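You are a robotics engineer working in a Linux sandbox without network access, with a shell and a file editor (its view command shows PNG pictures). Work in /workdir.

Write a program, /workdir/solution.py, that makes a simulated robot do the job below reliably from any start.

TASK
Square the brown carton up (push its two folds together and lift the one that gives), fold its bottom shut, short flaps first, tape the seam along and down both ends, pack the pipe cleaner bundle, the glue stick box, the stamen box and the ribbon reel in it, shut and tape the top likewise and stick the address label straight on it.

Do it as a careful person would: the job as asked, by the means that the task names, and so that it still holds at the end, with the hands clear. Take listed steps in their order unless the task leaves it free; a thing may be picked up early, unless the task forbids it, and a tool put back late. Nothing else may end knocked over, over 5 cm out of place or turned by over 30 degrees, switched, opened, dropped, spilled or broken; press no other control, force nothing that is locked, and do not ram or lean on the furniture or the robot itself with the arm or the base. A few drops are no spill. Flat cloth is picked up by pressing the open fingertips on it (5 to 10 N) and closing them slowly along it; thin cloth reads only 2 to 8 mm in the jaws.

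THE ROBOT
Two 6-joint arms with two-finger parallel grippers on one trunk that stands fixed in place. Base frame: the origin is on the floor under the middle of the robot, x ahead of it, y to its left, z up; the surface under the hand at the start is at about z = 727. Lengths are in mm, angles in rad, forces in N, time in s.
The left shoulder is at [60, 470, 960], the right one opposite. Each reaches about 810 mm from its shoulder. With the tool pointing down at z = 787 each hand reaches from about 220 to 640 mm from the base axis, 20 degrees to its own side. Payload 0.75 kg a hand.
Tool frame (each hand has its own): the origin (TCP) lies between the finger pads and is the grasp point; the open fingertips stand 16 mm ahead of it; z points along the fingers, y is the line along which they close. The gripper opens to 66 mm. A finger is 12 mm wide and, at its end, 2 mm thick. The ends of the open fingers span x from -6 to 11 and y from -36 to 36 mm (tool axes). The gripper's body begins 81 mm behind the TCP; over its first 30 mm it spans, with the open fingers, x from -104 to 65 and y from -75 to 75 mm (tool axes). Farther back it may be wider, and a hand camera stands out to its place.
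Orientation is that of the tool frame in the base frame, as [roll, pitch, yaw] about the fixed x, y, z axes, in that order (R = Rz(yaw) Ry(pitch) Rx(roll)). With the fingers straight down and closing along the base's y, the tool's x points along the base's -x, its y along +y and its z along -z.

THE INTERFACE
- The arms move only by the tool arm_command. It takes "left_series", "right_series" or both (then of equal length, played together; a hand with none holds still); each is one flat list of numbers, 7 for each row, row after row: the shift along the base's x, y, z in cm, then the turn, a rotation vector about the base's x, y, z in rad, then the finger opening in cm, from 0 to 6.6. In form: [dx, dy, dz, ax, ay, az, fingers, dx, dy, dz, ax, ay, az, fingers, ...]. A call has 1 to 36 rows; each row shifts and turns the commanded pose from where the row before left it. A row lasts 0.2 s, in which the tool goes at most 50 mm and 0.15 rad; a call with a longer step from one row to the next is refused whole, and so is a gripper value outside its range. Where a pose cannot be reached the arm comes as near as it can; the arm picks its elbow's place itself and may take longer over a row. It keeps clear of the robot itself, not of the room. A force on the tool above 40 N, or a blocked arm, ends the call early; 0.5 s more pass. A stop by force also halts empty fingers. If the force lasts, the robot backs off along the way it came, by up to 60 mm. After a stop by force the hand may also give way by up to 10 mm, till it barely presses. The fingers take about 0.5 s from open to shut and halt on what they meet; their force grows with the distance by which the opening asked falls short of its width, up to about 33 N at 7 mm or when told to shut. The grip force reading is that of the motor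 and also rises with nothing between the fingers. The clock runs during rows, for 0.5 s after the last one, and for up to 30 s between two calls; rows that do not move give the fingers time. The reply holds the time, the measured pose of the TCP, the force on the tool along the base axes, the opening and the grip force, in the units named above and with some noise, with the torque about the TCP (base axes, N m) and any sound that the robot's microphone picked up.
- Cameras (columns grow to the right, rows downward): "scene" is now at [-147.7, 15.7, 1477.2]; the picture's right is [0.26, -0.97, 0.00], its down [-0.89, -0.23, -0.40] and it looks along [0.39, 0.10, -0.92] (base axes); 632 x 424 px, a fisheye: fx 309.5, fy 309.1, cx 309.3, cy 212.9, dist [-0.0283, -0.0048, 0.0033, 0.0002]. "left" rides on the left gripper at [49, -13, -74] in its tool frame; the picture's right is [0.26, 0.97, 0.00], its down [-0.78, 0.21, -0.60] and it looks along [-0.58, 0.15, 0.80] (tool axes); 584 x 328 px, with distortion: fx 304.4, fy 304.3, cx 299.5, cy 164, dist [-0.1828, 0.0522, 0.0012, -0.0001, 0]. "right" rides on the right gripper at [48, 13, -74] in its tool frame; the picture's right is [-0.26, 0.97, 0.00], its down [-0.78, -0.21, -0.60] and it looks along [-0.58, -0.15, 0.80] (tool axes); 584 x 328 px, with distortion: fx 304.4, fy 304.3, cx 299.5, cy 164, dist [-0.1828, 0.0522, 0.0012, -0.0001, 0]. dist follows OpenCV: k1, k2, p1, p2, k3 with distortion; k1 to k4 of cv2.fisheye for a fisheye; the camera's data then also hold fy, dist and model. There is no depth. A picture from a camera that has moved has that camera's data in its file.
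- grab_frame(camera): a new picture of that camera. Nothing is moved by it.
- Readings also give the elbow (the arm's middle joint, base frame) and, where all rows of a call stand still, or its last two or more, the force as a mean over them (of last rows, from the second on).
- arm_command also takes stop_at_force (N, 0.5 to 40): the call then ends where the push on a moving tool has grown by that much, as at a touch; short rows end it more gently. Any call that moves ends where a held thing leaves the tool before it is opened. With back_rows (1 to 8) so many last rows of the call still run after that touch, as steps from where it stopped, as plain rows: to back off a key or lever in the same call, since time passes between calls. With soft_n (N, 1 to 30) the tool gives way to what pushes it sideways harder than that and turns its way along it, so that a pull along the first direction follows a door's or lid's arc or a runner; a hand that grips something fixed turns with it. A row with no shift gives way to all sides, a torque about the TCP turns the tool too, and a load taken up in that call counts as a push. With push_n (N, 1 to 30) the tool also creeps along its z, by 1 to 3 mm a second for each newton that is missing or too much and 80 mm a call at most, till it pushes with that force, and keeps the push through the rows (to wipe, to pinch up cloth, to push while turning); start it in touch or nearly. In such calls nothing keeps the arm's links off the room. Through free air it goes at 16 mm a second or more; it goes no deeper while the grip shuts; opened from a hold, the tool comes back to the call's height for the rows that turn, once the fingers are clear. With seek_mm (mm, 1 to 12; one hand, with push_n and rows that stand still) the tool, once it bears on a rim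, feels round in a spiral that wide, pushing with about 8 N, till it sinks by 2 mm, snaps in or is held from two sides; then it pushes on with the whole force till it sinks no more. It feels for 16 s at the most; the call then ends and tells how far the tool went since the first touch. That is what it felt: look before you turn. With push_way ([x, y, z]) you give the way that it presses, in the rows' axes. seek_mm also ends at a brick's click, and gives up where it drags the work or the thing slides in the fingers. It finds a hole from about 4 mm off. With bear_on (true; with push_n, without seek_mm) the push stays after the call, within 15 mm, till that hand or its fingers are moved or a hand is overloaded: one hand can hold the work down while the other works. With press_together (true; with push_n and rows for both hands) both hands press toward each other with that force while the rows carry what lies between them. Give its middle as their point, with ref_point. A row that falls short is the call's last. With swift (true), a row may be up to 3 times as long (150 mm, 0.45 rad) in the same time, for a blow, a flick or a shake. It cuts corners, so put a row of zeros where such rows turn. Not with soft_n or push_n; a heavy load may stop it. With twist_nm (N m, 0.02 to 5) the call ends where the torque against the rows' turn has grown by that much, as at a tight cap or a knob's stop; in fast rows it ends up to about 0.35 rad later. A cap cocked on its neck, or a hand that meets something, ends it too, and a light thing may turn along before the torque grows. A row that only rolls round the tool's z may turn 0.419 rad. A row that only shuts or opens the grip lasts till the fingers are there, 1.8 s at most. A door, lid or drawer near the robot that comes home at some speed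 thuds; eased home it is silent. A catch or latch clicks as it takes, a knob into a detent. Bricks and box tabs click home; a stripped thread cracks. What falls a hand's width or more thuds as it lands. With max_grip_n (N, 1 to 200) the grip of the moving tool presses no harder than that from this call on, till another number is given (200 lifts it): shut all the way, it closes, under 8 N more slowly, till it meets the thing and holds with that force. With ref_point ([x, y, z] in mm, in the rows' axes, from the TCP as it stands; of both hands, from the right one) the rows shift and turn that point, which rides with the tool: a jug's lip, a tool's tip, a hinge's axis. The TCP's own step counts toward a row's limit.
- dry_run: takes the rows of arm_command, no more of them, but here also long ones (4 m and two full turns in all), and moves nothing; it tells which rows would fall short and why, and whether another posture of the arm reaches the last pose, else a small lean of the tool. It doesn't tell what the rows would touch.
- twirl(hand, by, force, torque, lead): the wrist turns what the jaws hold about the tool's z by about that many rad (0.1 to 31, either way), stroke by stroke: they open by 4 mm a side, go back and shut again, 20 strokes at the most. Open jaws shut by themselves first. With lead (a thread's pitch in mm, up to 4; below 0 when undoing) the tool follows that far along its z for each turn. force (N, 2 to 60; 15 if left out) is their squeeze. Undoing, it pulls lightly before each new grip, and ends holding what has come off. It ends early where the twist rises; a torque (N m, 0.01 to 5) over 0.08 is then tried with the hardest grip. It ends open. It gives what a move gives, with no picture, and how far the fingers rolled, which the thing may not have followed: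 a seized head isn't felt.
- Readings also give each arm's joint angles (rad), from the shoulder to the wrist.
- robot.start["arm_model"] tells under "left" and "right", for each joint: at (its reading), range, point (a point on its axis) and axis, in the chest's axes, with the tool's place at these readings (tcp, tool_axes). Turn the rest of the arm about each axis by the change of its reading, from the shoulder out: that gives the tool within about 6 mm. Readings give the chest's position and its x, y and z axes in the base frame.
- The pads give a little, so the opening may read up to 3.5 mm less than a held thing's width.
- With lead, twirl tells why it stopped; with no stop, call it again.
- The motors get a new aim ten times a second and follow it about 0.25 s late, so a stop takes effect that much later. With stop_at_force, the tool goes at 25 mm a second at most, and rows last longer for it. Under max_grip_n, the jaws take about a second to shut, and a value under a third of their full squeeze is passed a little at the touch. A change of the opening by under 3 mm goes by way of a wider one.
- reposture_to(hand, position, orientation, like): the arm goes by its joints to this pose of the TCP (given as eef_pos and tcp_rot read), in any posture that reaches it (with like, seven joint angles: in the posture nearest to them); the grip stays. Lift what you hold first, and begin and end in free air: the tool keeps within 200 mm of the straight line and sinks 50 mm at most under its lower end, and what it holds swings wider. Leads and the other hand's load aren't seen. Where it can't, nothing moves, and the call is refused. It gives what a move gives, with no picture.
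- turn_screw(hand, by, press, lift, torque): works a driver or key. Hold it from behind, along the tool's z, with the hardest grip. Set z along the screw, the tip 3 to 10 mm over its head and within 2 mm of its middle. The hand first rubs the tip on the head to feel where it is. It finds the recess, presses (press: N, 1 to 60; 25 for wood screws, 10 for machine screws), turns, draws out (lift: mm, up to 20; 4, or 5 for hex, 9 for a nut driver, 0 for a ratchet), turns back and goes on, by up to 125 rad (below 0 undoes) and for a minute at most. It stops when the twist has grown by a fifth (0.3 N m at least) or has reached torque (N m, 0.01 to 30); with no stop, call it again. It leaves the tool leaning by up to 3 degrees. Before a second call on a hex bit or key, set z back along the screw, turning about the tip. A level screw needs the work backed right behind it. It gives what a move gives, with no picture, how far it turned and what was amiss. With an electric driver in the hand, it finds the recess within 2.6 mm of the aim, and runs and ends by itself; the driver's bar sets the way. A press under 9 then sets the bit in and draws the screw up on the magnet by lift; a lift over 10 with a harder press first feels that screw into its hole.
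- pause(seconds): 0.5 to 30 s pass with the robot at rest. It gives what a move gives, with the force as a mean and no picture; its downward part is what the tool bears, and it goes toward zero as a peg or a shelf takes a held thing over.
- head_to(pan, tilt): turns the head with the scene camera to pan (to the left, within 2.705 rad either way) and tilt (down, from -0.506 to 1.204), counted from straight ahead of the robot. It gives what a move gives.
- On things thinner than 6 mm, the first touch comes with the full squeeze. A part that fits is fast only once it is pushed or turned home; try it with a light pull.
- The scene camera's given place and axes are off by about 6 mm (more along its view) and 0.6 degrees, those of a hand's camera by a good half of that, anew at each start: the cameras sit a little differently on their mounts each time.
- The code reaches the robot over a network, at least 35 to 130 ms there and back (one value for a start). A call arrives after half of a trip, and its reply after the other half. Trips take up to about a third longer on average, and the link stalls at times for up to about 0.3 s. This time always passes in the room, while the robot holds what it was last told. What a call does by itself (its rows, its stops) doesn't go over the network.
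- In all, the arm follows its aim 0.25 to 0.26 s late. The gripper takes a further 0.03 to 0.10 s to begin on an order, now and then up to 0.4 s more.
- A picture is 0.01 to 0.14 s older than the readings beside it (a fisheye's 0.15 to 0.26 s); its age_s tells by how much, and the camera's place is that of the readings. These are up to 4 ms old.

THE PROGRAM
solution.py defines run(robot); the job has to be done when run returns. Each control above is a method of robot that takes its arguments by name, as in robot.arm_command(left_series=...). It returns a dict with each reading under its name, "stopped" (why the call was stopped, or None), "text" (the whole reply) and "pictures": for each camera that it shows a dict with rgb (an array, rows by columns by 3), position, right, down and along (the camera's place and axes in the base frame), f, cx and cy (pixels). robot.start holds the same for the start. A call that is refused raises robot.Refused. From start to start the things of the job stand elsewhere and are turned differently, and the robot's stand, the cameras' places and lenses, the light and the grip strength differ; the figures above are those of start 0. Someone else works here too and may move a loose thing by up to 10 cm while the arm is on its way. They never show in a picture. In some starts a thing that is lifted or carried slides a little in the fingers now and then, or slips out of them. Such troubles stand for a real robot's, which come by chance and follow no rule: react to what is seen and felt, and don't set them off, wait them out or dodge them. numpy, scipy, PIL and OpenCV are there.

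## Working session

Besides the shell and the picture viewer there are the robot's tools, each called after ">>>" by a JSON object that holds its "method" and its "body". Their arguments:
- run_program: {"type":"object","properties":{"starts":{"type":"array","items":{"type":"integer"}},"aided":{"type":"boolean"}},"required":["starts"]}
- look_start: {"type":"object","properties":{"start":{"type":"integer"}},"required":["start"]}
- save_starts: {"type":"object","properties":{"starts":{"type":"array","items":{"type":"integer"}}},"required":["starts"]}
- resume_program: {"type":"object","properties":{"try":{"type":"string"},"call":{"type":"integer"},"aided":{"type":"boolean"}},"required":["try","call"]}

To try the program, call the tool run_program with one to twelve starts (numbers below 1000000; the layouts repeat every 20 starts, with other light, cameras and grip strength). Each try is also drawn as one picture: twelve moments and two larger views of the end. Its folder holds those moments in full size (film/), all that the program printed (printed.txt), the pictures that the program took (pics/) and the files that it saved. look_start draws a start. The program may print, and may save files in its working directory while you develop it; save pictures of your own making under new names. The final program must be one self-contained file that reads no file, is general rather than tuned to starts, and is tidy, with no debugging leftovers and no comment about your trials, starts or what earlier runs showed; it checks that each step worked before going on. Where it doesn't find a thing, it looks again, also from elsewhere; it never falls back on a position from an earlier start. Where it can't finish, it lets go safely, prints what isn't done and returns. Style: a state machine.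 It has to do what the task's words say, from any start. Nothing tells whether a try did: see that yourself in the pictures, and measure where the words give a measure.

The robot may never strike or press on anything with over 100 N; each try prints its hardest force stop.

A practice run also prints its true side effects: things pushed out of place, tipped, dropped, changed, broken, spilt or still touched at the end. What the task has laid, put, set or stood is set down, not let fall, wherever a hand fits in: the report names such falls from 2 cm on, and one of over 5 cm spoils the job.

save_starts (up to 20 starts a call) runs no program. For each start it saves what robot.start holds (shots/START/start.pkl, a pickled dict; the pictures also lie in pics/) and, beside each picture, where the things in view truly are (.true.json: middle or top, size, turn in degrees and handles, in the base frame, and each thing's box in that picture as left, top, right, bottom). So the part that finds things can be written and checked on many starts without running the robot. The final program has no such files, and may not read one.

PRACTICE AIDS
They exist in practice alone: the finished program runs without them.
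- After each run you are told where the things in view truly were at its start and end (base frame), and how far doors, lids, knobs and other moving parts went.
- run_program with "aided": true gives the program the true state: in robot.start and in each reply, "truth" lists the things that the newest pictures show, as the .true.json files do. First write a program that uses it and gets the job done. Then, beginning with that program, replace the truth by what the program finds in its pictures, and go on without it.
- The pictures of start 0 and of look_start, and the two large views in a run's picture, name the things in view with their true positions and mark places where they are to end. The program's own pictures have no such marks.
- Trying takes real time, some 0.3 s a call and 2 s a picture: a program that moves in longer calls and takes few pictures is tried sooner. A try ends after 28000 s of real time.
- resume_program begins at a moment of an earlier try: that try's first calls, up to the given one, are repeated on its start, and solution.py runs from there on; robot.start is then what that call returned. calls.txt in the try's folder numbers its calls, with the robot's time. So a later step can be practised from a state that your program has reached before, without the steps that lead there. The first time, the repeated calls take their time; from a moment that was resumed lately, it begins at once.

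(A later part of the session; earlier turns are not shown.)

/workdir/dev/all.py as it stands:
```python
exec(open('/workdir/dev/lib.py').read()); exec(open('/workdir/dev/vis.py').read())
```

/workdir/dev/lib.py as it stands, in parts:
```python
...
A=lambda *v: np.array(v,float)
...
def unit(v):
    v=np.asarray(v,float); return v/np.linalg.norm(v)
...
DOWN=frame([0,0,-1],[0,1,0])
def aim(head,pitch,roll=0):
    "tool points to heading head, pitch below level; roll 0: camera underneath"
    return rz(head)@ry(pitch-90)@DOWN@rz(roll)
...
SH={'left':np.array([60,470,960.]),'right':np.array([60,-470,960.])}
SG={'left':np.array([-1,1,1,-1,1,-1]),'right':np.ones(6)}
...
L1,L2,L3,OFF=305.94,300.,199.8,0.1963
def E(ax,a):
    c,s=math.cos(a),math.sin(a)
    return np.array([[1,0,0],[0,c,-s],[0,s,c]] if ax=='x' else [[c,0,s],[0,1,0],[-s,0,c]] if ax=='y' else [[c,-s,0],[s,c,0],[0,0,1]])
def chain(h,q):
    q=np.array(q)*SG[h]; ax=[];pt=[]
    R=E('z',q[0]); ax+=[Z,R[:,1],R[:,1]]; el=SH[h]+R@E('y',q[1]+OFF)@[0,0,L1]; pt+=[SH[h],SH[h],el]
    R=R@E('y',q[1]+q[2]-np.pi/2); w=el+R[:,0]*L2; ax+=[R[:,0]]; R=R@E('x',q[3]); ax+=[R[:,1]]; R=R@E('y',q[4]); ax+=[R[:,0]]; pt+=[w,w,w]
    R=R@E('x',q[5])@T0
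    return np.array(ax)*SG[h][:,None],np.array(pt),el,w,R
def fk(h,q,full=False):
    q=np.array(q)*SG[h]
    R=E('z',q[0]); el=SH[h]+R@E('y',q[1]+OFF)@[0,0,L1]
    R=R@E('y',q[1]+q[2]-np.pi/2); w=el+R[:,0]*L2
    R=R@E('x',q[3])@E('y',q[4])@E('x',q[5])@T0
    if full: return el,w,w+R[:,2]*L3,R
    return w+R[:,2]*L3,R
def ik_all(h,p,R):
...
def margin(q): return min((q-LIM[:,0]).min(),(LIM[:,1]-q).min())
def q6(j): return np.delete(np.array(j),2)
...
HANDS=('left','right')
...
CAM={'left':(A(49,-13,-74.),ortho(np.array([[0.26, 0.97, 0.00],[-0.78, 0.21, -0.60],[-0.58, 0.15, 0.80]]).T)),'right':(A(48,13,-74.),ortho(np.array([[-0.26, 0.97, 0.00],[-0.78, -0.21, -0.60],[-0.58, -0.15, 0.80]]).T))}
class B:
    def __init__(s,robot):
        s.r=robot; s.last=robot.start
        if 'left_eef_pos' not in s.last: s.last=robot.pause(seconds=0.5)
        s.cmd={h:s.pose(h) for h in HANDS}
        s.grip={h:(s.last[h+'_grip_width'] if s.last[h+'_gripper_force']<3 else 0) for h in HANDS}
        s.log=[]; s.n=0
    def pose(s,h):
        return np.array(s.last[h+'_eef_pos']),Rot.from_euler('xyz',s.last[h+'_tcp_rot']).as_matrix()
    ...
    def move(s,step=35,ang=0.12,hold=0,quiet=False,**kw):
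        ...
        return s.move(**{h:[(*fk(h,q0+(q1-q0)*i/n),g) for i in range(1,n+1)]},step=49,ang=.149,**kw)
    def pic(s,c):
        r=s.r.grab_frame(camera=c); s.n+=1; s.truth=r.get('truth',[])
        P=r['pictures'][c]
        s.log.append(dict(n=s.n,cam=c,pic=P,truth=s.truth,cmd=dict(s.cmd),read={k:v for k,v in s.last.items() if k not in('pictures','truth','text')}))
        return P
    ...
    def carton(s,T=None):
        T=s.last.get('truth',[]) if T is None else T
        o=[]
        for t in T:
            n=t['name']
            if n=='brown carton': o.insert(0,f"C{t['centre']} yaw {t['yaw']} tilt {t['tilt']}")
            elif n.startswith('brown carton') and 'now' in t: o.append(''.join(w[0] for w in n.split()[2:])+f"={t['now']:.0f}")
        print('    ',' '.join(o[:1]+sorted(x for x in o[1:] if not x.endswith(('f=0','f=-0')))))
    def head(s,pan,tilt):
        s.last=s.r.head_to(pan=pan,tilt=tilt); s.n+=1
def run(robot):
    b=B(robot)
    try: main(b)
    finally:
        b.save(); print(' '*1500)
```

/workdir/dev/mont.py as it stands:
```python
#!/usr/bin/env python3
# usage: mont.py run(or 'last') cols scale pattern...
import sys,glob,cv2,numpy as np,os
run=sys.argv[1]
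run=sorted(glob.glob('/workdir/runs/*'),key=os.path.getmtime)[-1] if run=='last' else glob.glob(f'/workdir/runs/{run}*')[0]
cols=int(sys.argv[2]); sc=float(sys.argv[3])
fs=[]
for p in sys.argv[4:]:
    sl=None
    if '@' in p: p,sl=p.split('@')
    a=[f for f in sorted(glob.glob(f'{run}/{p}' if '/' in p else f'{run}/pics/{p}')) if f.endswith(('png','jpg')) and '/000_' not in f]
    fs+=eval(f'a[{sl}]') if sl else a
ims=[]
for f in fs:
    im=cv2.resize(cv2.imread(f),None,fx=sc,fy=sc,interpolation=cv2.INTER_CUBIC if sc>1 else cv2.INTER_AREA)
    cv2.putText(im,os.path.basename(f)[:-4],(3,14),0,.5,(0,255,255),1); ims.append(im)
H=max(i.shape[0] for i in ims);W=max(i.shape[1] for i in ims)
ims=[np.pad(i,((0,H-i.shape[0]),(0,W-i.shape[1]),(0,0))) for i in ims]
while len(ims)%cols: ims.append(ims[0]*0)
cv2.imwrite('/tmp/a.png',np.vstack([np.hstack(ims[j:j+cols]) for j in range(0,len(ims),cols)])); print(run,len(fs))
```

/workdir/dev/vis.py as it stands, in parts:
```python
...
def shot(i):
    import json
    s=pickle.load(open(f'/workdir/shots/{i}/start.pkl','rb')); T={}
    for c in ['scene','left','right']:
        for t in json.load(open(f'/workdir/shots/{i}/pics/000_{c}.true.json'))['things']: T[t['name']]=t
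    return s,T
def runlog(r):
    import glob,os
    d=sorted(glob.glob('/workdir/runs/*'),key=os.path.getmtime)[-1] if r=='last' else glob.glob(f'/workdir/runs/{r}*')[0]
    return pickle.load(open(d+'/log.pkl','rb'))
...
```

```bash
cd /workdir && cat > dev/cal4.py <<'E'
exec(open('/workdir/dev/all.py').read())
D=pickle.load(open('/workdir/dev/cal1.pkl','rb'))
for run,L in list(D.items())[:1]:
  for h in HANDS:
    prev=None
    for _,rd,pic,x,H,cmd in [e for e in L if e[0]==h]:
        q=q6(rd[h+'_joint angles']); qc=min(ik_all(h,*cmd[h]),key=lambda x:abs(x-q).max())
        ax,pt,el,w,R=chain(h,q); p=w+R[:,2]*L3; M=E('z',q[0]*SG[h][0])
        if prev is not None:
            print(h[0],(p-SH[h])@M//1,'z',R[:,2]@M,'| e',(p-cmd[h][0])@M,np.degrees(Rot.from_matrix(R@cmd[h][1].T).as_rotvec())@M,np.clip((qc-prev)*SG[h]/.03,-1,1).round().astype(int),'F',rd[h+'_contact_force']@M, 'rd-fk',rd[h+'_eef_pos']-p)
        prev=qc
E
python3 dev/cal4.py
```

```text
l [541.   6. -32.] z [ 0.3  0.  -0.9] | e [ -1.1   0.6 -12.4] [-0.6  1.9 -0.3] [ 1 -1  1 -1 -1  1] F [ 7.6 -0.3 -0.2] rd-fk [0.1 0.  0.4]
l [541. -10.  25.] z [ 0.2 -0.  -1. ] | e [-0.9  0.4 -1.6] [-0.6  0.6 -0.8] [ 1  1 -1 -1  1 -1] F [-6.7 -0.2 -0.7] rd-fk [ 0.1 -0.   0.3]
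l [534. -73.  26.] z [ 0.2 -0.4 -0.9] | e [ 1.   1.9 -3.4] [-0.4  0.3 -0.1] [ 1  0  1 -1  1 -1] F [0.3 0.  0. ] rd-fk [-0.1  0.1  0.8]
l [620.  17. -81.] z [ 0.3  0.1 -1. ] | e [-2.2 -0.1 -2.4] [-0.5  0.3 -0.6] [-1  1 -1  1 -1 -1] F [-4.7 -1.1  0. ] rd-fk [-0.1 -0.   0.1]
l [594.  82. -60.] z [ 0.1  0.4 -0.9] | e [-0.9 -1.1 -2.1] [-1.   0.5 -0.5] [-1  1 -1  1  1  1] F [-5.3 -0.4  0.3] rd-fk [ 0.2  0.4 -0.4]
l [576.  97. -83.] z [ 0.2  0.5 -0.8] | e [ -2.5  -0.7 -16.1] [-1.3  2.2 -0.3] [ 1 -1  1  1 -1  1] F [ 8.6 -0.1 -1.3] rd-fk [ 0.3 -0.1  0.1]
l [608.  86. -79.] z [ 0.2  0.4 -0.9] | e [-3.   0.7 -3.1] [-1.2  1.2 -0.2] [ 1  1 -1 -1  1  1] F [-8.9  1.3  0.4] rd-fk [-0.2  0.1  0.5]
l [550. 105.  18.] z [ 0.2  0.5 -0.8] | e [  3.2   1.  -13.7] [-1.6  2.4 -0. ] [-1 -1  1  1  1  1] F [ 7.7  0.8 -0.2] rd-fk [ 0.3  0.4 -0.2]
l [585. 102. -25.] z [ 0.3  0.5 -0.8] | e [-2.8  1.5 -3. ] [-1.3  2.   0.3] [ 1  1 -1  1 -1  1] F [-6.4  0.4 -0.3] rd-fk [-0.2 -0.1  0.4]
l [583.  43. -36.] z [ 0.4  0.2 -0.9] | e [ -0.7   2.1 -13.7] [-0.8  3.1  0.2] [ 1 -1  1 -1 -1  1] F [ 8.   0.2 -0.7] rd-fk [-0.1  0.5  0. ]
l [583.  -5. -38.] z [ 0.3 -0.  -1. ] | e [-1.8  0.  -1.9] [-0.7  1.4 -0.8] [ 1  1 -1 -1  1 -1] F [-7.1  0.4 -0.7] rd-fk [-0.4  0.   0.3]
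l [591. -45. -20.] z [ 0.2 -0.2 -1. ] | e [-0.7  1.6 -1.9] [-0.7  1.1 -0.1] [ 1  1 -1 -1  1  1] F [-9.8  0.3 -0.6] rd-fk [-0.   0.3 -0.2]
l [559. -70.   1.] z [ 0.1 -0.3 -0.9] | e [  2.6   2.  -15.6] [-0.6  2.1 -0.1] [ 1 -1  1 -1  1 -1] F [10.6  0.4  0.4] rd-fk [-0.1  0.1  1. ]
l [589. -43.   6.] z [ 0.2 -0.2 -1. ] | e [-0.5 -0.4 -1.4] [-0.9  1.8 -0.3] [-1  1 -1  1  0  1] F [-10.5   0.7  -2.3] rd-fk [0.5 0.  0.1]
l [611.  84.  16.] z [ 0.4  0.4 -0.8] | e [  1.2   0.3 -18.2] [-0.5  3.5  0.4] [-1 -1  1  1 -1  1] F [10.2 -0.5  0.8] rd-fk [0.2 0.  0.2]
l [635.  70.  30.] z [ 0.5  0.4 -0.8] | e [-0.9  0.3 -4.4] [0.2 2.3 0.7] [ 1  1 -1 -1  0  1] F [-8.4 -0.4 -1.3] rd-fk [-0.4  0.3  0. ]
l [591.  -4.  10.] z [ 0.3 -0.  -1. ] | e [ -0.8   1.  -19.3] [ 0.1  1.8 -0.2] [ 0  0 -1 -1  1 -1] F [ 0.9 -0.2 -2.1] rd-fk [ 0.2  0.5 -0. ]
l [627.  -3.  49.] z [ 0.5 -0.  -0.9] | e [  1.9  -0.4 -19.3] [0.9 2.2 0.2] [ 0 -1 -1  0 -1 -1] F [ 2.9 -0.3 -2.2] rd-fk [ 0.2  0.5 -0.7]
l [658. -56. -31.] z [ 0.5 -0.3 -0.8] | e [1.  2.8 1.9] [1.4 0.8 0.3] [ 1  1  1 -1 -1 -1] F [ 1.3 -0.4  0.9] rd-fk [-0.1  0.5 -1. ]
l [603.  29.  22.] z [ 0.6  0.1 -0.8] | e [  1.6   0.4 -16.2] [0.8 2.3 0.8] [-1 -1  1  1 -1 -1] F [6.9 0.1 0. ] rd-fk [-0.5  0.1 -0.5]
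l [628.  30. -83.] z [ 0.6  0.2 -0.8] | e [-3.3 -1.  -4.4] [0.6 0.9 0.6] [ 0  1 -1  1 -1  1] F [-3.4 -0.2  1.2] rd-fk [0.7 0.1 0.5]
r [379. -12.  58.] z [-0.1 -0.1 -1. ] | e [ 1.6  0.5 -5.3] [ 1.1  1.6 -0.4] [ 1 -1 -1 -1  1 -1] F [ 0.6 -0.8 -2.2] rd-fk [ 0.1 -0.4 -0.1]
r [368. -18.  45.] z [-0.1 -0.1 -1. ] | e [ 2.4  1.3 -1. ] [ 1.4  1.3 -0.3] [ 0 -1  1 -1 -1 -1] F [6.1 0.8 1.1] rd-fk [-0.1  0.4  0.1]
r [397.  -8.  -6.] z [-0.1 -0.  -1. ] | e [0.5 0.6 6.2] [ 0.7  0.5 -0.1] [-1  1  0  1 -1 -1] F [-0.7 -0.7  1.4] rd-fk [0.2 0.2 0.8]
r [394.  22.  53.] z [-0.2  0.1 -1. ] | e [0.3 0.3 2.4] [ 0.8  0.9 -0.1] [-1  0 -1  1  1 -1] F [-3.9  0.2 -1.7] rd-fk [-0.1  0.1 -0.1]
r [403.   6.  13.] z [-0.1  0.  -1. ] | e [ 2.2 -0.1 -2.6] [ 1.1  2.4 -0.2] [ 1 -1  1 -1 -1 -1] F [ 6.6 -0.2 -0.1] rd-fk [-0.1  0.6 -0. ]
r [327. -15.  35.] z [ 0.1 -0.1 -1. ] | e [ 2.3 -0.2  2. ] [1.1 1.3 0. ] [ 1 -1  1 -1 -1  1] F [4.8 0.3 1.4] rd-fk [-0.4  0.4 -0.1]
r [418.  22.  76.] z [-0.2  0.1 -1. ] | e [0.5 0.5 3.2] [ 0.7  0.4 -0.2] [-1  1 -1  1  1  1] F [-6.5 -0.4 -1.8] rd-fk [ 0.1 -0.1 -0.2]
r [ 372. -111.  -60.] z [-0.3 -0.6 -0.8] | e [1.5 0.1 7.1] [ 1.1 -0.4  0.2] [ 1  1  1 -1 -1  1] F [ 1.3 -0.2  1.1] rd-fk [-0.2  0.2 -0.6]
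r [405. -31. -15.] z [-0.1 -0.2 -1. ] | e [-2.1  0.2 -7.3] [-0.1  1.3  0.6] [-1 -1 -1  1 -1  1] F [-0.4  1.3 -1.9] rd-fk [-0.  -0.7  0. ]
r [434.  -3. -20.] z [ 0. -0. -1.] | e [-2.1 -0.1  2.9] [-0.6 -0.2  0. ] [-1  1 -1  1 -1  1] F [-2.8 -0.4 -0.1] rd-fk [ 0.1 -0.3 -0.4]
r [427. -53. -34.] z [-0.1 -0.3 -1. ] | e [-1.   0.7  2.2] [-0.1 -0.4  0.6] [ 1  1 -1 -1  1  1] F [-1.8 -0.4 -1.2] rd-fk [ 0.  -0.1  0.3]
r [442.  -7.   0.] z [ 0. -0. -1.] | e [-1.5 -1.  -8.9] [-1.1  1.7  0.2] [-1 -1 -1  1 -1  1] F [ 1.1 -0.5 -2.2] rd-fk [ 0.  -0.2  0.4]
r [412.  19.  38.] z [ 0.4  0.1 -0.9] | e [ 3.3  0.5 -1.1] [-1.3  1.1 -0.4] [-1 -1  1  1 -1  1] F [ 5.  -0.   0.8] rd-fk [-0.1 -0.3 -0.7]
r [417. -58.  24.] z [ 0.4 -0.3 -0.9] | e [ 0.7 -1.2  5.9] [-1.1  0.4 -0.7] [ 1  1  0 -1 -1  1] F [0.  0.1 2.3] rd-fk [ 0.1 -0.1  0.1]
r [452. -62. -44.] z [ 0.2 -0.3 -0.9] | e [-2.   1.1  1. ] [-0.9  0.9 -0.2] [-1  1 -1 -1  1  1] F [-4.8 -0.6 -0.2] rd-fk [ 0.1 -0.2  0.3]
r [549.   0.   8.] z [-0.  0. -1.] | e [ 0.4 -0.8 -0.2] [-1.5  1.4 -0. ] [-1  1 -1  1  1  1] F [-9.8  1.  -3.6] rd-fk [-0.2 -0.  -0.2]
r [541.  -8.  21.] z [-0. -0. -1.] | e [  3.3   0.5 -14. ] [-1.1  2.3  0. ] [ 1 -1 -1 -1  1 -1] F [8.  0.  0.7] rd-fk [-0.1 -0.5 -0. ]
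r [479.  17.  46.] z [-0.3  0.1 -1. ] | e [ 2.4  1.8 -0.6] [ 0.7  2.1 -0.4] [-1 -1  1  1  1 -1] F [-5.9  0.9 -2.9] rd-fk [-0.1 -0.4  0.1]
r [452.  -1.  67.] z [-0. -0. -1.] | e [ 4.1  0.3 -5.7] [ 0.5  3.4 -0.4] [ 1 -1  1 -1 -1 -1] F [ 7.1 -0.4  2.3] rd-fk [-0.  -0.3  0.4]
r [473.  19. -24.] z [-0.1  0.1 -1. ] | e [ 1.5 -1.9  5.4] [ 0.3  1.8 -0.4] [ 0  1  1  1 -1 -1] F [ 0.1 -0.7  1.8] rd-fk [-0.5  0.1 -0.2]
r [387. -87.   0.] z [ 0.4 -0.4 -0.8] | e [ 1.7 -2.2 -0.6] [-0.1  2.5 -0.9] [ 1 -1  1 -1 -1 -1] F [ 4.8 -0.1  0. ] rd-fk [-0.2  0.1 -0.4]
```

```bash
cd /workdir && cat > dev/cal4.py <<'E'
exec(open('/workdir/dev/all.py').read())
D=pickle.load(open('/workdir/dev/cal1.pkl','rb'))
np.set_printoptions(precision=2)
rows=[];ys=[];k=0
for run,L in D.items():
  for h in HANDS:
    prev=None
    for _,rd,pic,x,H,cmd in [e for e in L if e[0]==h]:
        q=q6(rd[h+'_joint angles']); qc=min(ik_all(h,*cmd[h]),key=lambda x:abs(x-q).max())
        ax,pt,el,w,R=chain(h,q); p=w+R[:,2]*L3
        J=np.r_[np.cross(ax,p-pt).T,ax.T]; Ji=np.linalg.inv(J)
        if prev is not None:
            Am=np.zeros((6,24+6+24)); Am[:,k*6:k*6+3]=Ji[:,:3]*1000; Am[:,k*6+3:k*6+6]=Ji[:,3:]@R*1000/57.3
            Am[:,24:30]=np.diag(np.clip((qc-prev)/.04,-1,1))
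            G=np.array([ax@np.cross(v,-Z) for v in((el-SH[h])/L1,(w-el)/L2,R[:,2],R[:,0])]).T
            for j,cols in {1:[0,1,2],2:[1,2],3:[2,3],4:[2,3],5:[3]}.items():
                for c in cols: Am[j,30+4*j+c]=G[j,c]
            rows.append(Am); ys.append((q-qc)*1000)
        prev=qc
    k+=1
Am=np.vstack(rows);y=np.concatenate(ys); x=np.linalg.lstsq(Am,y,rcond=None)[0]
print(x[:24].reshape(4,6)); print(x[24:30]); print(x[30:].reshape(6,4)); print((y-Am@x).reshape(-1,6).std(0))
for i in range(10,20):
    s,_=shot(i); print(i,[np.degrees(Rot.from_matrix(Rot.from_euler('xyz',s[h+'_tcp_rot']).as_matrix().T@DOWN).as_rotvec()) for h in HANDS])
E
python3 dev/cal4.py
```

```text
[[ 0.61 -1.52  7.27  0.74 -0.83  0.17]
 [ 0.54  1.15  9.13 -0.87 -0.94  0.02]
 [ 0.33 -1.53  7.96  0.83 -0.89 -0.04]
 [ 0.22  0.32  9.68 -0.9  -0.95 -0.03]]
[ -0.38 -13.59  -8.43  -2.35  -3.24  -3.63]
[[-0.   -0.   -0.    0.  ]
 [ 8.96 16.31 -1.48 -0.  ]
 [-0.    3.1  15.02  0.  ]
 [ 0.    0.   11.33 -1.68]
 [ 0.    0.   -5.73 -3.1 ]
 [ 0.    0.    0.   -8.22]]
[2.6  5.28 6.05 3.08 4.68 3.21]
10 [array([ 0.72, -0.51, -0.21]), array([-0.72, -0.57,  0.21])]
11 [array([ 0.32, -0.92, -0.21]), array([-0.78, -0.57,  0.32])]
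12 [array([ 0.67, -0.46, -0.32]), array([-0.38, -0.8 ,  0.21])]
13 [array([ 0.72, -0.57, -0.21]), array([-0.32, -0.8 ,  0.21])]
14 [array([ 0.78, -0.51, -0.32]), array([-0.44, -0.57,  0.15])]
15 [array([ 0.78, -0.51, -0.21]), array([-0.49, -0.69,  0.21])]
16 [array([ 0.61, -0.69, -0.09]), array([-0.72, -0.63,  0.32])]
17 [array([ 0.78, -0.51, -0.27]), array([-0.44, -0.69,  0.21])]
18 [array([ 0.78, -0.51, -0.32]), array([-0.38, -0.57,  0.21])]
19 [array([ 0.61, -0.8 , -0.21]), array([-0.72, -0.51,  0.21])]
```

```bash
cd /workdir && cat > dev/e3.py <<'E'
def main(b):
    rng=np.random.default_rng(2)
    def rec(tag): b.log.append(dict(tag=tag,cmd=dict(b.cmd),read={k:v for k,v in b.last.items() if k not in('pictures','truth','text')}))
    def pick(h,near=None):
        while 1:
            s=1 if h=='left' else -1
            if near is None:
                R=aim(rng.uniform(-180,180),rng.uniform(20,90),rng.uniform(-180,180)); p=A(rng.uniform(300,520),rng.uniform(-100,250) if s>0 else rng.uniform(-620,-350),rng.uniform(860,1000))
            else:
                p=near[0]+unit(rng.normal(size=3))*rng.choice([4,10,25]); R=near[1]
            c=ik_all(h,p,R)
            if not c or margin(c[0])<.15 or c[0][4]<.35 or c[0][2]<.55 or abs(c[0][3])>1.7 or p[2]<850: continue
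            return c[0]
    for h in HANDS:
        p=b.pose(h)[0]+(A(0,0,20) if h=='left' else A(0,-200,20))
        b.last=b.r.reposture_to(hand=h,position=list(p),orientation=[np.pi,0,np.pi],like=b.last[h+'_joint angles']); b.cmd[h]=(p,DOWN)
    rec('sync')
    for i in range(150):
        q0={h:ik_all(h,*b.cmd[h])[0] for h in HANDS}
        q1={h:pick(h,None if i%5==0 else b.cmd[h]) for h in HANDS}
        n=max(math.ceil(abs(q1[h]-q0[h]).max()/0.08) for h in HANDS)
        b.move(**{h:[(*fk(h,q0[h]+(q1[h]-q0[h])*i/n),66) for i in range(1,n+1)] for h in HANDS},step=49,ang=.149,quiet=True); rec('m')
E
cat dev/lib.py dev/e3.py > solution.py
```

```text
(no output)
```

>>> {"method": "run_program", "body": {"starts": [16], "aided": true}}

```text
start 16: the program ran to its end; ended at 333 s after 165 calls; force stops 0; side effects: none; picture: runs/008_start16/film.png
truly, at the start (base frame, mm): brown carton middle [433.0, -105.0, 729.0], turned -90.0 degrees; pipe cleaner bundle middle [383.0, 82.0, 737.0], turned 0.0 degrees; brown carton inside top [388.0, -105.0, 805.0], turned -90.0 degrees; glue stick box middle [363.0, 155.0, 734.0], turned -2.0 degrees; stamen box middle [376.0, 247.0, 739.0], turned -163.0 degrees; ribbon reel middle [488.0, 140.0, 737.0], turned 92.0 degrees; address label middle [556.0, 145.0, 800.0], turned -90.0 degrees; brown carton front bottom flap middle [344.0, -105.0, 729.0], turned to 0.0 degrees (shut 90.0, open 0.0); brown carton back bottom flap middle [344.0, -255.0, 738.0], turned to 0.0 degrees (shut 90.0, open 0.0); brown carton left bottom flap middle [348.0, -75.0, 735.0], turned to 0.0 degrees (shut 90.0, open 0.0); brown carton back wall middle [433.0, -255.0, 738.0], turned to 178.0 degrees (shut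 90.0, open 0.0); brown carton left wall middle [433.0, -75.0, 735.0], turned to 2.0 degrees (shut 90.0, open 0.0); brown carton front top flap middle [522.0, -105.0, 729.0], turned to 0.0 degrees (shut 90.0, open 0.0); brown carton back top flap middle [522.0, -255.0, 738.0], turned to 0.0 degrees (shut 90.0, open 0.0); brown carton left top flap middle [518.0, -75.0, 735.0], turned to 0.0 degrees (shut 90.0, open 0.0); label feeder middle [594.0, 145.0, 762.0], turned -90.0 degrees
truly, at the end (base frame, mm): brown carton middle [433.0, -105.0, 729.0], turned -90.0 degrees; pipe cleaner bundle middle [383.0, 82.0, 737.0], turned 0.0 degrees; brown carton inside top [388.0, -105.0, 805.0], turned -90.0 degrees; glue stick box middle [363.0, 155.0, 734.0], turned -2.0 degrees; stamen box middle [376.0, 247.0, 739.0], turned -163.0 degrees; ribbon reel middle [488.0, 140.0, 737.0], turned 92.0 degrees; address label middle [556.0, 145.0, 800.0], turned -90.0 degrees; label feeder middle [594.0, 145.0, 762.0], turned -90.0 degrees; blue tape gun middle [462.0, -511.0, 754.0], turned 10.0 degrees; brown carton back bottom flap middle [344.0, -255.0, 738.0], turned to 0.0 degrees (shut 90.0, open 0.0); brown carton back wall middle [433.0, -255.0, 738.0], turned to 178.0 degrees (shut 90.0, open 0.0); brown carton left wall middle [433.0, -75.0, 735.0], turned to 2.0 degrees (shut 90.0, open 0.0); brown carton left bottom flap middle [348.0, -75.0, 735.0], turned to 0.0 degrees (shut 90.0, open 0.0); brown carton left top flap middle [518.0, -75.0, 735.0], turned to 0.0 degrees (shut 90.0, open 0.0); hamper tray middle [416.0, 440.0, 740.0], turned -90.0 degrees; brown carton back top flap middle [522.0, -255.0, 738.0], turned to 0.0 degrees (shut 90.0, open 0.0)
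truly, parts that move: brown carton front bottom flap turns from 90 (shut) to 0 (open) degrees: 0 at the start, 0 to 0 on the way, 0 at the end; brown carton back bottom flap turns from 90 (shut) to 0 (open) degrees: 0 at the start, 0 to 0 on the way, 0 at the end; brown carton left bottom flap turns from 90 (shut) to 0 (open) degrees: 0 at the start, 0 to 0 on the way, 0 at the end; brown carton back wall turns from 90 (shut) to 0 (open) degrees: 178 at the start, 178 to 178 on the way, 178 at the end; brown carton left wall turns from 90 (shut) to 0 (open) degrees: 2 at the start, 2 to 2 on the way, 2 at the end; brown carton front top flap turns from 90 (shut) to 0 (open) degrees: 0 at the start, 0 to 0 on the way, 0 at the end; brown carton back top flap turns from 90 (shut) to 0 (open) degrees: 0 at the start, 0 to 0 on the way, 0 at the end; brown carton left top flap turns from 90 (shut) to 0 (open) degrees: 0 at the start, 0 to 0 on the way, 0 at the end
```

```bash
cd /workdir; dev/pr | head -5; cat > dev/cal5.py <<'E'
exec(open('/workdir/dev/all.py').read())
np.set_printoptions(precision=2)
L=runlog('008')
for hs in (['left'],['right'],HANDS):
  data={}
  for h in hs:
    Q=np.array([q6(e['read'][h+'_joint angles']) for e in L]); C=np.array([ik_all(h,*e['cmd'][h])[0] for e in L]); G=[]
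    for q in Q:
        ax,pt,el,w,R=chain(h,q); G.append(np.array([ax@np.cross(v,-Z) for v in((el-SH[h])/L1,(w-el)/L2,R[:,2],R[:,0])]).T)
    data[h]=(Q,C,np.array(G))
  for j,cols in {0:[],1:[0,1,2],2:[1,2],3:[2,3],4:[2,3],5:[3]}.items():
    def res(v):
        o=[]
        for h,(Q,C,G) in data.items():
            g=G[1:,j][:,cols]@v[3:]; c=C[1:,j]*1000+g+v[2]; f=v[0]+v[1]*abs(g)
            o.append(np.clip(Q[:-1,j]*1000,c-f,c+f)-Q[1:,j]*1000)
        return np.r_[np.concatenate(o),v[1]]
    r=least_squares(res,np.r_[5,0,0,np.ones(len(cols))],loss='soft_l1'); print(hs,j,r.x,r.fun.std().round(2),np.median(abs(r.fun)).round(2))
E
python3 dev/cal5.py
```

```text
['left'] 0 [ 2.09 -0.   -4.2 ] 2.34 1.52
['left'] 1 [ 9.86  0.76 13.4  10.76 -1.89  0.98] 2.59 1.31
['left'] 2 [12.54 -1.61 12.47  2.65 -1.  ] 6.52 2.97
['left'] 3 [ 7.45 -0.95  0.85  2.02  2.75] 3.86 1.36
['left'] 4 [ 4.49 -0.55 -5.    0.14 -1.69] 4.96 2.81
['left'] 5 [ 1.34  5.3  -3.98 -2.88] 6.66 3.5
['right'] 0 [2.48 0.   0.27] 2.09 1.26
['right'] 1 [ -0.53   0.47 -10.82  16.49  23.59   2.15] 2.28 1.12
['right'] 2 [ 8.58 -0.51  5.57  0.15  0.86] 2.94 1.7
['right'] 3 [ 2.94  0.22 -0.42  8.81 -0.57] 1.86 0.85
['right'] 4 [4.29 0.04 0.41 6.86 0.11] 2.18 1.49
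['right'] 5 [ 2.67  0.33 -0.08 -3.03] 2.79 1.6
('left', 'right') 0 [ 2.49 -0.   -2.19] 3.06 2.13
('left', 'right') 1 [ 3.69  0.52 -0.59 11.58 13.06  0.65] 2.61 1.34
('left', 'right') 2 [ 6.12  0.24 -0.95 12.69  6.27] 6.17 3.44
('left', 'right') 3 [ 3.13  0.54 -0.17  6.32 -0.39] 3.44 1.24
('left', 'right') 4 [ 4.63 -0.04 -1.84  3.91  1.36] 4.33 2.02
('left', 'right') 5 [ 3.06  0.61 -1.09 -3.93] 5.26 2.94
```

```bash
cd /workdir
python3 - <<'E'
s=open('/workdir/dev/lib.py').read()
a=s.index('class B:'); z=s.index('    def pic(s,c):')
new='''def levers(h,q):
    ax,pt,el,w,R=chain(h,q); V=np.array([(el-SH[h])/L1,(w-el)/L2,R[:,2],R[:,0]])
    return np.outer(ax[:,1],V[:,0])-np.outer(ax[:,0],V[:,1])
SAG=np.array([[0,0,0,0],[11.6,13,.6,0],[0,6,2,0],[0,0,8,0],[0,0,6.5,0],[0,0,0,-3.]])/1000
def servo(h,q):
    g=(levers(h,q)*SAG).sum(1); return g,A(2.5,3.7,6,3,4.3,2.7)/1000+abs(g)*A(0,.52,.2,.2,0,.3)
def rv(R): return Rot.from_matrix(R).as_rotvec()
def rm(v): return Rot.from_rotvec(v).as_matrix()
def ik(h,p,R,near):
    c=ik_all(h,p,R)
    if not c: raise RuntimeError(f'{h} out of reach {p}')
    return min(c,key=lambda x:abs(x-near).max())
QOFF={'left':np.radians([.5,-.6,.9,.33,-2.1,-5.3]),'right':np.radians([.25,-.6,.8,.25,-1.5,1.5])}
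class B:
    def __init__(s,robot):
        s.r=robot; s.last=robot.start; s.log=[]; s.n=0; s.off=dict(QOFF)
        if 'left_eef_pos' not in s.last: s.last=robot.pause(seconds=0.5)
        s.cmd={}; s.goal={}; s.dir={}; s.grip={}
        for h in HANDS:
            s.sync(h); s.grip[h]=(s.last[h+'_grip_width'] if s.last[h+'_gripper_force']<3 else 0)
    def sync(s,h):
        q=s.q(h); s.dir.setdefault(h,np.zeros(6)); g,f=servo(h,q); s.cmd[h]=fk(h,q-g+f*s.dir[h]); s.goal[h]=s.pose(h)
    def pose(s,h): return fk(h,s.q(h)+s.off[h])
    def q(s,h): return ik(h,np.array(s.last[h+'_eef_pos']),Rot.from_euler('xyz',s.last[h+'_tcp_rot']).as_matrix(),q6(s.last[h+'_joint angles'])) if 0 else q6(s.last[h+'_joint angles'])
    def F(s,h): return np.array(s.last[h+'_contact_force'])
    def move(s,step=35,ang=0.11,hold=0,quiet=False,free=False,**kw):
        T={h:kw.pop(h) for h in HANDS if h in kw}
        T={h:(w if isinstance(w,list) else [w]) for h,w in T.items()}
        m=max(len(w) for w in T.values()); cur=dict(s.goal); q={h:ik(h,*cur[h],s.q(h)) for h in T}; st={h:[] for h in T}; dr=dict(s.dir); gr=dict(s.grip)
        for k in range(m):
            n=1; seg={}
            for h,w in T.items():
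                p,R,g=w[min(k,len(w)-1)]; p0,R0=cur[h]
                p=p0 if p is None else np.array(p,float); R=R0 if R is None else R
                if g is not None: gr[h]=g
                seg[h]=(p-p0,rv(R@R0.T),p0,R0); cur[h]=(p,R)
                n=max(n,math.ceil(np.linalg.norm(seg[h][0])/step),math.ceil(np.linalg.norm(seg[h][1])/ang))
            for h,(d,v,p0,R0) in seg.items():
                for i in range(1,n+1):
                    P=(p0+d*i/n,rm(v*i/n)@R0); c=ik(h,*P,q[h])
                    if margin(c-s.off[h])<0.03 or abs(c-q[h]).max()>1.2: raise RuntimeError(f'{h} limit at {P[0]} {np.degrees(c)} from {np.degrees(q[h])}')
                    dr[h]=np.clip(dr[h]+(c-q[h])/.004,-1,1); q[h]=c; g,f=servo(h,c)
                    st[h].append((P,fk(h,c-s.off[h]-g+.85*f*dr[h]),dr[h],gr[h]))
        for h in T: st[h]+=[st[h][-1]]*hold
        N=len(st[h])
        for i in range(0,N,36):
            a={}
            for h in T:
                p,R=s.cmd[h]; rows=[]
                for P,(p1,R1),d,g in st[h][i:i+36]:
                    dp=p1-p; v=rv(R1@R.T); dp*=min(1,49/(np.linalg.norm(dp)+1e-9)); v*=min(1,.148/(np.linalg.norm(v)+1e-9)); p=p+dp; R=rm(v)@R
                    rows+=[*(dp/10),*v,min(g/10,6.6)]
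                s.cmd[h]=(p,R); s.goal[h]=P; s.dir[h]=d; s.grip[h]=g; a[h+'_series']=[float(x) for x in rows]
            s.last=s.r.arm_command(**a,**kw); s.n+=1
            extra=[l for l in s.last['text'].split('\\n') if not l.startswith(('t:','left_','right_','chest','head','left joints','right joints','stops so far'))]
            if extra: print('   TEXT',extra)
            if s.last['stopped']: break
        for h in T:
            p,R=s.pose(h); e=p-s.goal[h][0]; v=rv(R@s.goal[h][1].T)
            if not quiet: print(f"#{s.n} {s.last['t']:.0f}s",h[0],p,'e',e,np.degrees(v),'F',s.F(h).round().astype(int),'w',s.last[h+'_grip_width'])
            if s.last['stopped'] or 'push_n' in kw or 'soft_n' in kw: s.sync(h)
            elif free: s.cmd[h]=(s.cmd[h][0]+.7*e,rm(.7*v)@s.cmd[h][1])
        return s.last
    def jmove(s,**kw):
        T={h:kw.pop(h) for h in HANDS if h in kw}; q0={h:ik(h,*s.goal[h],s.q(h)) for h in T}
        q1={h:(ik_all(h,T[h][0],T[h][1])[0] if len(T[h])==3 else T[h][0]) for h in T}; n=max(1,*[math.ceil(abs(q1[h]-q0[h]).max()/0.1) for h in T])
        return s.move(**{h:[(*fk(h,q0[h]+(q1[h]-q0[h])*i/n),T[h][-1]) for i in range(1,n+1)] for h in T},step=45,ang=.135,**{'free':True,**kw})
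'''
s=s[:a]+new+s[z:]
s=s.replace("def run(robot):","def at(p,R,pt,g=None): return (np.array(p,float)-R@np.array(pt,float),R,g)\ndef run(robot):")
open('/workdir/dev/lib.py','w').write(s)
E
cat > dev/e1.py <<'E'
def main(b):
    b.head(-0.3,0.9)
    RL=aim(-90,55); RR=lambda p:aim(90,p,-90)
    TL=(8,0,16); sg=-np.sign(RR(65)[2,1]); TR=(2,33*sg,16)
    b.jmove(left=at([433,8,790],RL,TL,66),right=at([433,-372,790],RR(65),TR,66))
    b.move(left=at([433,14,745],RL,TL,66),right=at([433,-372,745],RR(65),TR,66),free=True)
    b.move(left=at([433,14,728],RL,TL,66),right=at([433,-372,729],RR(65),TR,66),step=5)
    b.pic('left');b.pic('right')
    for y in(-360,-355,-350,-345):
        b.move(right=at([433,y,729],RR(65),TR),step=4); b.carton(); print(b.F('left'))
    b.pic('right')
    for th in (10,20,30,45,60,75,90):
        r=135-th*0.2; a=math.radians(th)
        b.move(right=at([433,-208-r*math.cos(a),729+r*math.sin(a)],RR(65-th*.35),TR),step=6); b.carton()
        if th in(30,90): b.pic('scene')
    for y in(-208,-180,-150):
        b.move(right=at([433,y,840],RR(33),TR),step=8); b.carton()
        b.move(right=at([433,-300,820],RR(33),TR),step=8); b.carton()
        b.move(right=(None,None,66),hold=20); b.carton()
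        b.pic('scene')
E
cat dev/lib.py dev/e1.py > solution.py
```

```text
(no output)
```

>>> {"method": "run_program", "body": {"starts": [16], "aided": true}}

```text
start 16: the program ran to its end; ended at 61 s after 33 calls; force stops 0; side effects: post carton right is still touched; picture: runs/009_start16/film.png
truly, at the start (base frame, mm): brown carton middle [433.0, -105.0, 729.0], turned -90.0 degrees; pipe cleaner bundle middle [383.0, 82.0, 737.0], turned 0.0 degrees; brown carton inside top [388.0, -105.0, 805.0], turned -90.0 degrees; glue stick box middle [363.0, 155.0, 734.0], turned -2.0 degrees; stamen box middle [376.0, 247.0, 739.0], turned -163.0 degrees; ribbon reel middle [488.0, 140.0, 737.0], turned 92.0 degrees; address label middle [556.0, 145.0, 800.0], turned -90.0 degrees; brown carton front bottom flap middle [344.0, -105.0, 729.0], turned to 0.0 degrees (shut 90.0, open 0.0); brown carton back bottom flap middle [344.0, -255.0, 738.0], turned to 0.0 degrees (shut 90.0, open 0.0); brown carton left bottom flap middle [348.0, -75.0, 735.0], turned to 0.0 degrees (shut 90.0, open 0.0); brown carton back wall middle [433.0, -255.0, 738.0], turned to 178.0 degrees (shut 90.0, open 0.0); brown carton left wall middle [433.0, -75.0, 735.0], turned to 2.0 degrees (shut 90.0, open 0.0); brown carton front top flap middle [522.0, -105.0, 729.0], turned to 0.0 degrees (shut 90.0, open 0.0); brown carton back top flap middle [522.0, -255.0, 738.0], turned to 0.0 degrees (shut 90.0, open 0.0); brown carton left top flap middle [518.0, -75.0, 735.0], turned to 0.0 degrees (shut 90.0, open 0.0); label feeder middle [594.0, 145.0, 762.0], turned -90.0 degrees
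truly, at the end (base frame, mm): brown carton middle [456.0, -93.0, 759.0], turned -92.0 degrees; pipe cleaner bundle middle [383.0, 82.0, 737.0], turned 0.0 degrees; brown carton inside top [413.0, -69.0, 833.0], turned -92.0 degrees; glue stick box middle [363.0, 155.0, 734.0], turned -2.0 degrees; stamen box middle [376.0, 247.0, 739.0], turned -163.0 degrees; ribbon reel middle [488.0, 140.0, 737.0], turned 92.0 degrees; address label middle [556.0, 145.0, 800.0], turned -90.0 degrees; brown carton right wall middle [450.0, -265.0, 815.0], turned to 2.1 degrees (shut 90.0, open 0.0); brown carton back wall middle [451.0, -234.0, 812.0], turned to 177.9 degrees (shut 90.0, open 0.0); brown carton right bottom flap middle [365.0, -261.0, 814.0], turned to -0.0 degrees (shut 90.0, open 0.0); brown carton left wall middle [457.0, -63.0, 757.0], turned to 2.1 degrees (shut 90.0, open 0.0); brown carton back bottom flap middle [362.0, -231.0, 812.0], turned to 0.0 degrees (shut 90.0, open 0.0); brown carton left bottom flap middle [373.0, -60.0, 757.0], turned to 0.0 degrees (shut 90.0, open 0.0); brown carton left top flap middle [542.0, -66.0, 757.0], turned to 0.0 degrees (shut 90.0, open 0.0); brown carton back top flap middle [540.0, -237.0, 812.0], turned to 0.0 degrees (shut 90.0, open 0.0); brown carton front bottom flap middle [368.0, -90.0, 759.0], turned to 0.0 degrees (shut 90.0, open 0.0)
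truly, parts that move: brown carton front bottom flap turns from 90 (shut) to 0 (open) degrees: 0 at the start, 0 to 0 on the way, 0 at the end; brown carton back bottom flap turns from 90 (shut) to 0 (open) degrees: 0 at the start, 0 to 0 on the way, 0 at the end; brown carton left bottom flap turns from 90 (shut) to 0 (open) degrees: 0 at the start, 0 to 0 on the way, 0 at the end; brown carton back wall turns from 90 (shut) to 0 (open) degrees: 178 at the start, 177.9 to 178 on the way, 177.9 at the end; brown carton left wall turns from 90 (shut) to 0 (open) degrees: 2 at the start, 2 to 2.1 on the way, 2.1 at the end; brown carton front top flap turns from 90 (shut) to 0 (open) degrees: 0 at the start, 0 to 0 on the way, 0 at the end; brown carton back top flap turns from 90 (shut) to 0 (open) degrees: 0 at the start, 0 to 0 on the way, 0 at the end; brown carton left top flap turns from 90 (shut) to 0 (open) degrees: 0 at the start, 0 to 0 on the way, 0 at the end
.1   1.6] [-0.5 -1.9 -5.8] F [ -4 -22  10] w 66.1
     C[457.0, -75.0, 773.0] yaw -88.0 tilt 25 bw=178 lw=2 rw=2
#27 44s r [ 430.4 -295.6  855.3] e [-0.6 -0.1 -1.1] [0.  0.1 0.3] F [0 0 2] w 66.1
     C[442.0, -111.0, 761.0] yaw -90.0 tilt 18 bw=178 lw=2 rw=2
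#28 49s r [ 429.6 -295.4  854.6] e [-1.4  0.  -1.8] [0.1 0.3 0.4] F [0 1 2] w 66.1
     C[441.0, -111.0, 761.0] yaw -90.0 tilt 18 bw=178 lw=2 rw=2
   TEXT ['stopped in row 18 (right hand): the arm was blocked (hand on something outside); the commanded pose is now the measured one']
#30 53s r [ 470.4 -221.8  875.4] e [ 39.4 -76.4  -1. ] [-0.6 -2.1 -6.2] F [1 1 0] w 66.1
     C[465.0, -71.0, 772.0] yaw -88.0 tilt 24 bw=178 lw=2 rw=2
#31 56s r [ 427.5 -298.2  858.3] e [-3.5 -2.7  1.9] [ 0.1 -0.1  0.3] F [ 3  0 -2] w 66.1
     C[457.0, -93.0, 759.0] yaw -92.0 tilt 17 bw=178 lw=2 rw=2
#32 61s r [ 426.9 -298.3  857.9] e [-4.1 -2.8  1.5] [-0.  -0.   0.4] F [ 3  0 -1] w 66.1
     C[456.0, -93.0, 759.0] yaw -92.0 tilt 17 bw=178 lw=2 rw=2
```

```bash
cd /workdir; dev/pr; dev/mont.py last 4 0.7 '*'
```

```text
#3 11s l [432.7  10.7 805.4] e [-0.3  0.1 -2.3] [0.4 0.  0.2] F [-5  3  2] w 66.1
#3 11s r [ 431.7 -347.4  817.3] e [ 0.7  1.4 -1.1] [ 0.  -0.3  0.2] F [1 0 2] w 66.1
#4 12s l [433.4  17.7 762.5] e [ 0.4  1.1 -0.2] [ 0.1  0.  -0.2] F [0 0 1] w 66.1
#4 12s r [ 431.9 -349.1  773.9] e [ 0.9 -0.2  0.4] [-0.  -0.2 -0.1] F [1 0 2] w 66.1
#5 13s l [433.9  17.8 745.7] e [0.9 1.2 0. ] [-0.  -0.   0.2] F [-4  5  4] w 66.1
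#5 13s r [ 430.7 -349.2  758. ] e [-0.3 -0.3  0.6] [ 0.1  0.  -0.1] F [-4  0  7] w 65.7
#8 14s r [ 432.9 -349.   758.2] e [  1.9 -12.1   0.7] [ 0.1  0.9 -2.8] F [-10  -7  13] w 66.1
     C[433.0, -105.0, 729.0] yaw -90.0 tilt 0 bw=178 lw=2 rw=2
[-2.4  2.8  1.4]
#9 15s r [ 432.9 -348.7  758.1] e [  1.9 -16.8   0.7] [ 0.1  1.2 -3.4] F [-12 -10  15] w 66.1
     C[433.0, -105.0, 729.0] yaw -90.0 tilt 0 bw=178 lw=2 rw=2
[-3.4  3.9  3.2]
#10 16s r [ 433.6 -349.   758. ] e [  2.6 -22.2   0.5] [-0.   1.4 -4.3] F [-13 -13  17] w 66.1
     C[433.0, -105.0, 729.0] yaw -90.0 tilt 0 bw=178 lw=2 rw=2
[-2.6  3.5  2.2]
#11 17s r [ 434.7 -347.5  757.7] e [  3.7 -25.7   0.3] [-0.   1.5 -4.8] F [-13 -13  20] w 66.1
     C[433.0, -105.0, 729.0] yaw -90.0 tilt 0 bw=178 lw=2 rw=2
[-2.5  3.3  2.9]
#13 19s r [ 432.7 -326.5  777.9] e [ 1.7 -8.9 -4. ] [-0.2  0.2 -0.8] F [ 3 -4 -3] w 66.1
     C[434.0, -96.0, 734.0] yaw -90.0 tilt 3 bw=178 lw=2 rw=2
#14 20s r [ 433.5 -325.7  800.6] e [  2.5 -14.1  -4.3] [-0.6  0.4 -1.1] F [ 2 -6 -2] w 66.1
     C[435.0, -96.0, 740.0] yaw -90.0 tilt 6 bw=178 lw=2 rw=2
#15 22s r [ 431.1 -310.9  821.4] e [ 0.1 -8.7 -4.3] [-0.3  0.6 -0.6] F [ 1 -2 -2] w 66.1
     C[436.0, -94.0, 750.0] yaw -90.0 tilt 12 bw=178 lw=2 rw=2
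#17 23s r [ 430.6 -285.7  848.1] e [-0.4 -3.2 -3.7] [-0.2  0.3 -0. ] F [ 0 -1 -3] w 66.1
     C[438.0, -91.0, 761.0] yaw -90.0 tilt 18 bw=178 lw=2 rw=2
#18 25s r [ 430.2 -259.7  867. ] e [-0.8 -1.6 -3.3] [-0.   0.5  0.1] F [ 1  0 -3] w 66.1
     C[438.0, -89.0, 769.0] yaw -90.0 tilt 23 bw=178 lw=2 rw=2
#19 27s r [ 429.6 -232.1  878.7] e [-1.4 -1.3 -1.9] [0.1 0.4 0. ] F [-4 -1  0] w 66.1
     C[439.0, -86.0, 775.0] yaw -89.0 tilt 26 bw=178 lw=2 rw=2
#20 28s r [ 445.4 -226.4  882.8] e [ 14.4 -23.3   0.5] [-0.2 -0.6 -2.7] F [ -4 -15   6] w 66.1
     C[446.0, -81.0, 774.0] yaw -88.0 tilt 26 bw=178 lw=2 rw=2
#22 29s r [ 447.6 -228.3  878.5] e [ 16.6 -24.8   2.1] [-0.4 -0.7 -3. ] F [ -2 -15   8] w 66.1
     C[447.0, -80.0, 773.0] yaw -88.0 tilt 25 bw=178 lw=2 rw=2
#23 32s r [ 430.3 -294.7  855.5] e [-0.7  0.8 -0.9] [0.1 0.2 0.2] F [1 1 1] w 66.1
     C[439.0, -110.0, 761.0] yaw -89.0 tilt 18 bw=178 lw=2 rw=2
#24 37s r [ 429.6 -295.4  854.6] e [-1.4  0.  -1.8] [0.1 0.4 0.3] F [2 0 0] w 66.1
     C[438.0, -110.0, 761.0] yaw -90.0 tilt 18 bw=178 lw=2 rw=2
#26 40s r [ 463.7 -224.6  878. ] e [ 32.7 -49.1   1.6] [-0.5 -1.9 -5.8] F [ -4 -22  10] w 66.1
     C[457.0, -75.0, 773.0] yaw -88.0 tilt 25 bw=178 lw=2 rw=2
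#27 44s r [ 430.4 -295.6  855.3] e [-0.6 -0.1 -1.1] [0.  0.1 0.3] F [0 0 2] w 66.1
     C[442.0, -111.0, 761.0] yaw -90.0 tilt 18 bw=178 lw=2 rw=2
#28 49s r [ 429.6 -295.4  854.6] e [-1.4  0.  -1.8] [0.1 0.3 0.4] F [0 1 2] w 66.1
     C[441.0, -111.0, 761.0] yaw -90.0 tilt 18 bw=178 lw=2 rw=2
   TEXT ['stopped in row 18 (right hand): the arm was blocked (hand on something outside); the commanded pose is now the measured one']
#30 53s r [ 470.4 -221.8  875.4] e [ 39.4 -76.4  -1. ] [-0.6 -2.1 -6.2] F [1 1 0] w 66.1
     C[465.0, -71.0, 772.0] yaw -88.0 tilt 24 bw=178 lw=2 rw=2
#31 56s r [ 427.5 -298.2  858.3] e [-3.5 -2.7  1.9] [ 0.1 -0.1  0.3] F [ 3  0 -2] w 66.1
     C[457.0, -93.0, 759.0] yaw -92.0 tilt 17 bw=178 lw=2 rw=2
#32 61s r [ 426.9 -298.3  857.9] e [-4.1 -2.8  1.5] [-0.  -0.   0.4] F [ 3  0 -1] w 66.1
     C[456.0, -93.0, 759.0] yaw -92.0 tilt 17 bw=178 lw=2 rw=2
/workdir/runs/009_start16 8
```

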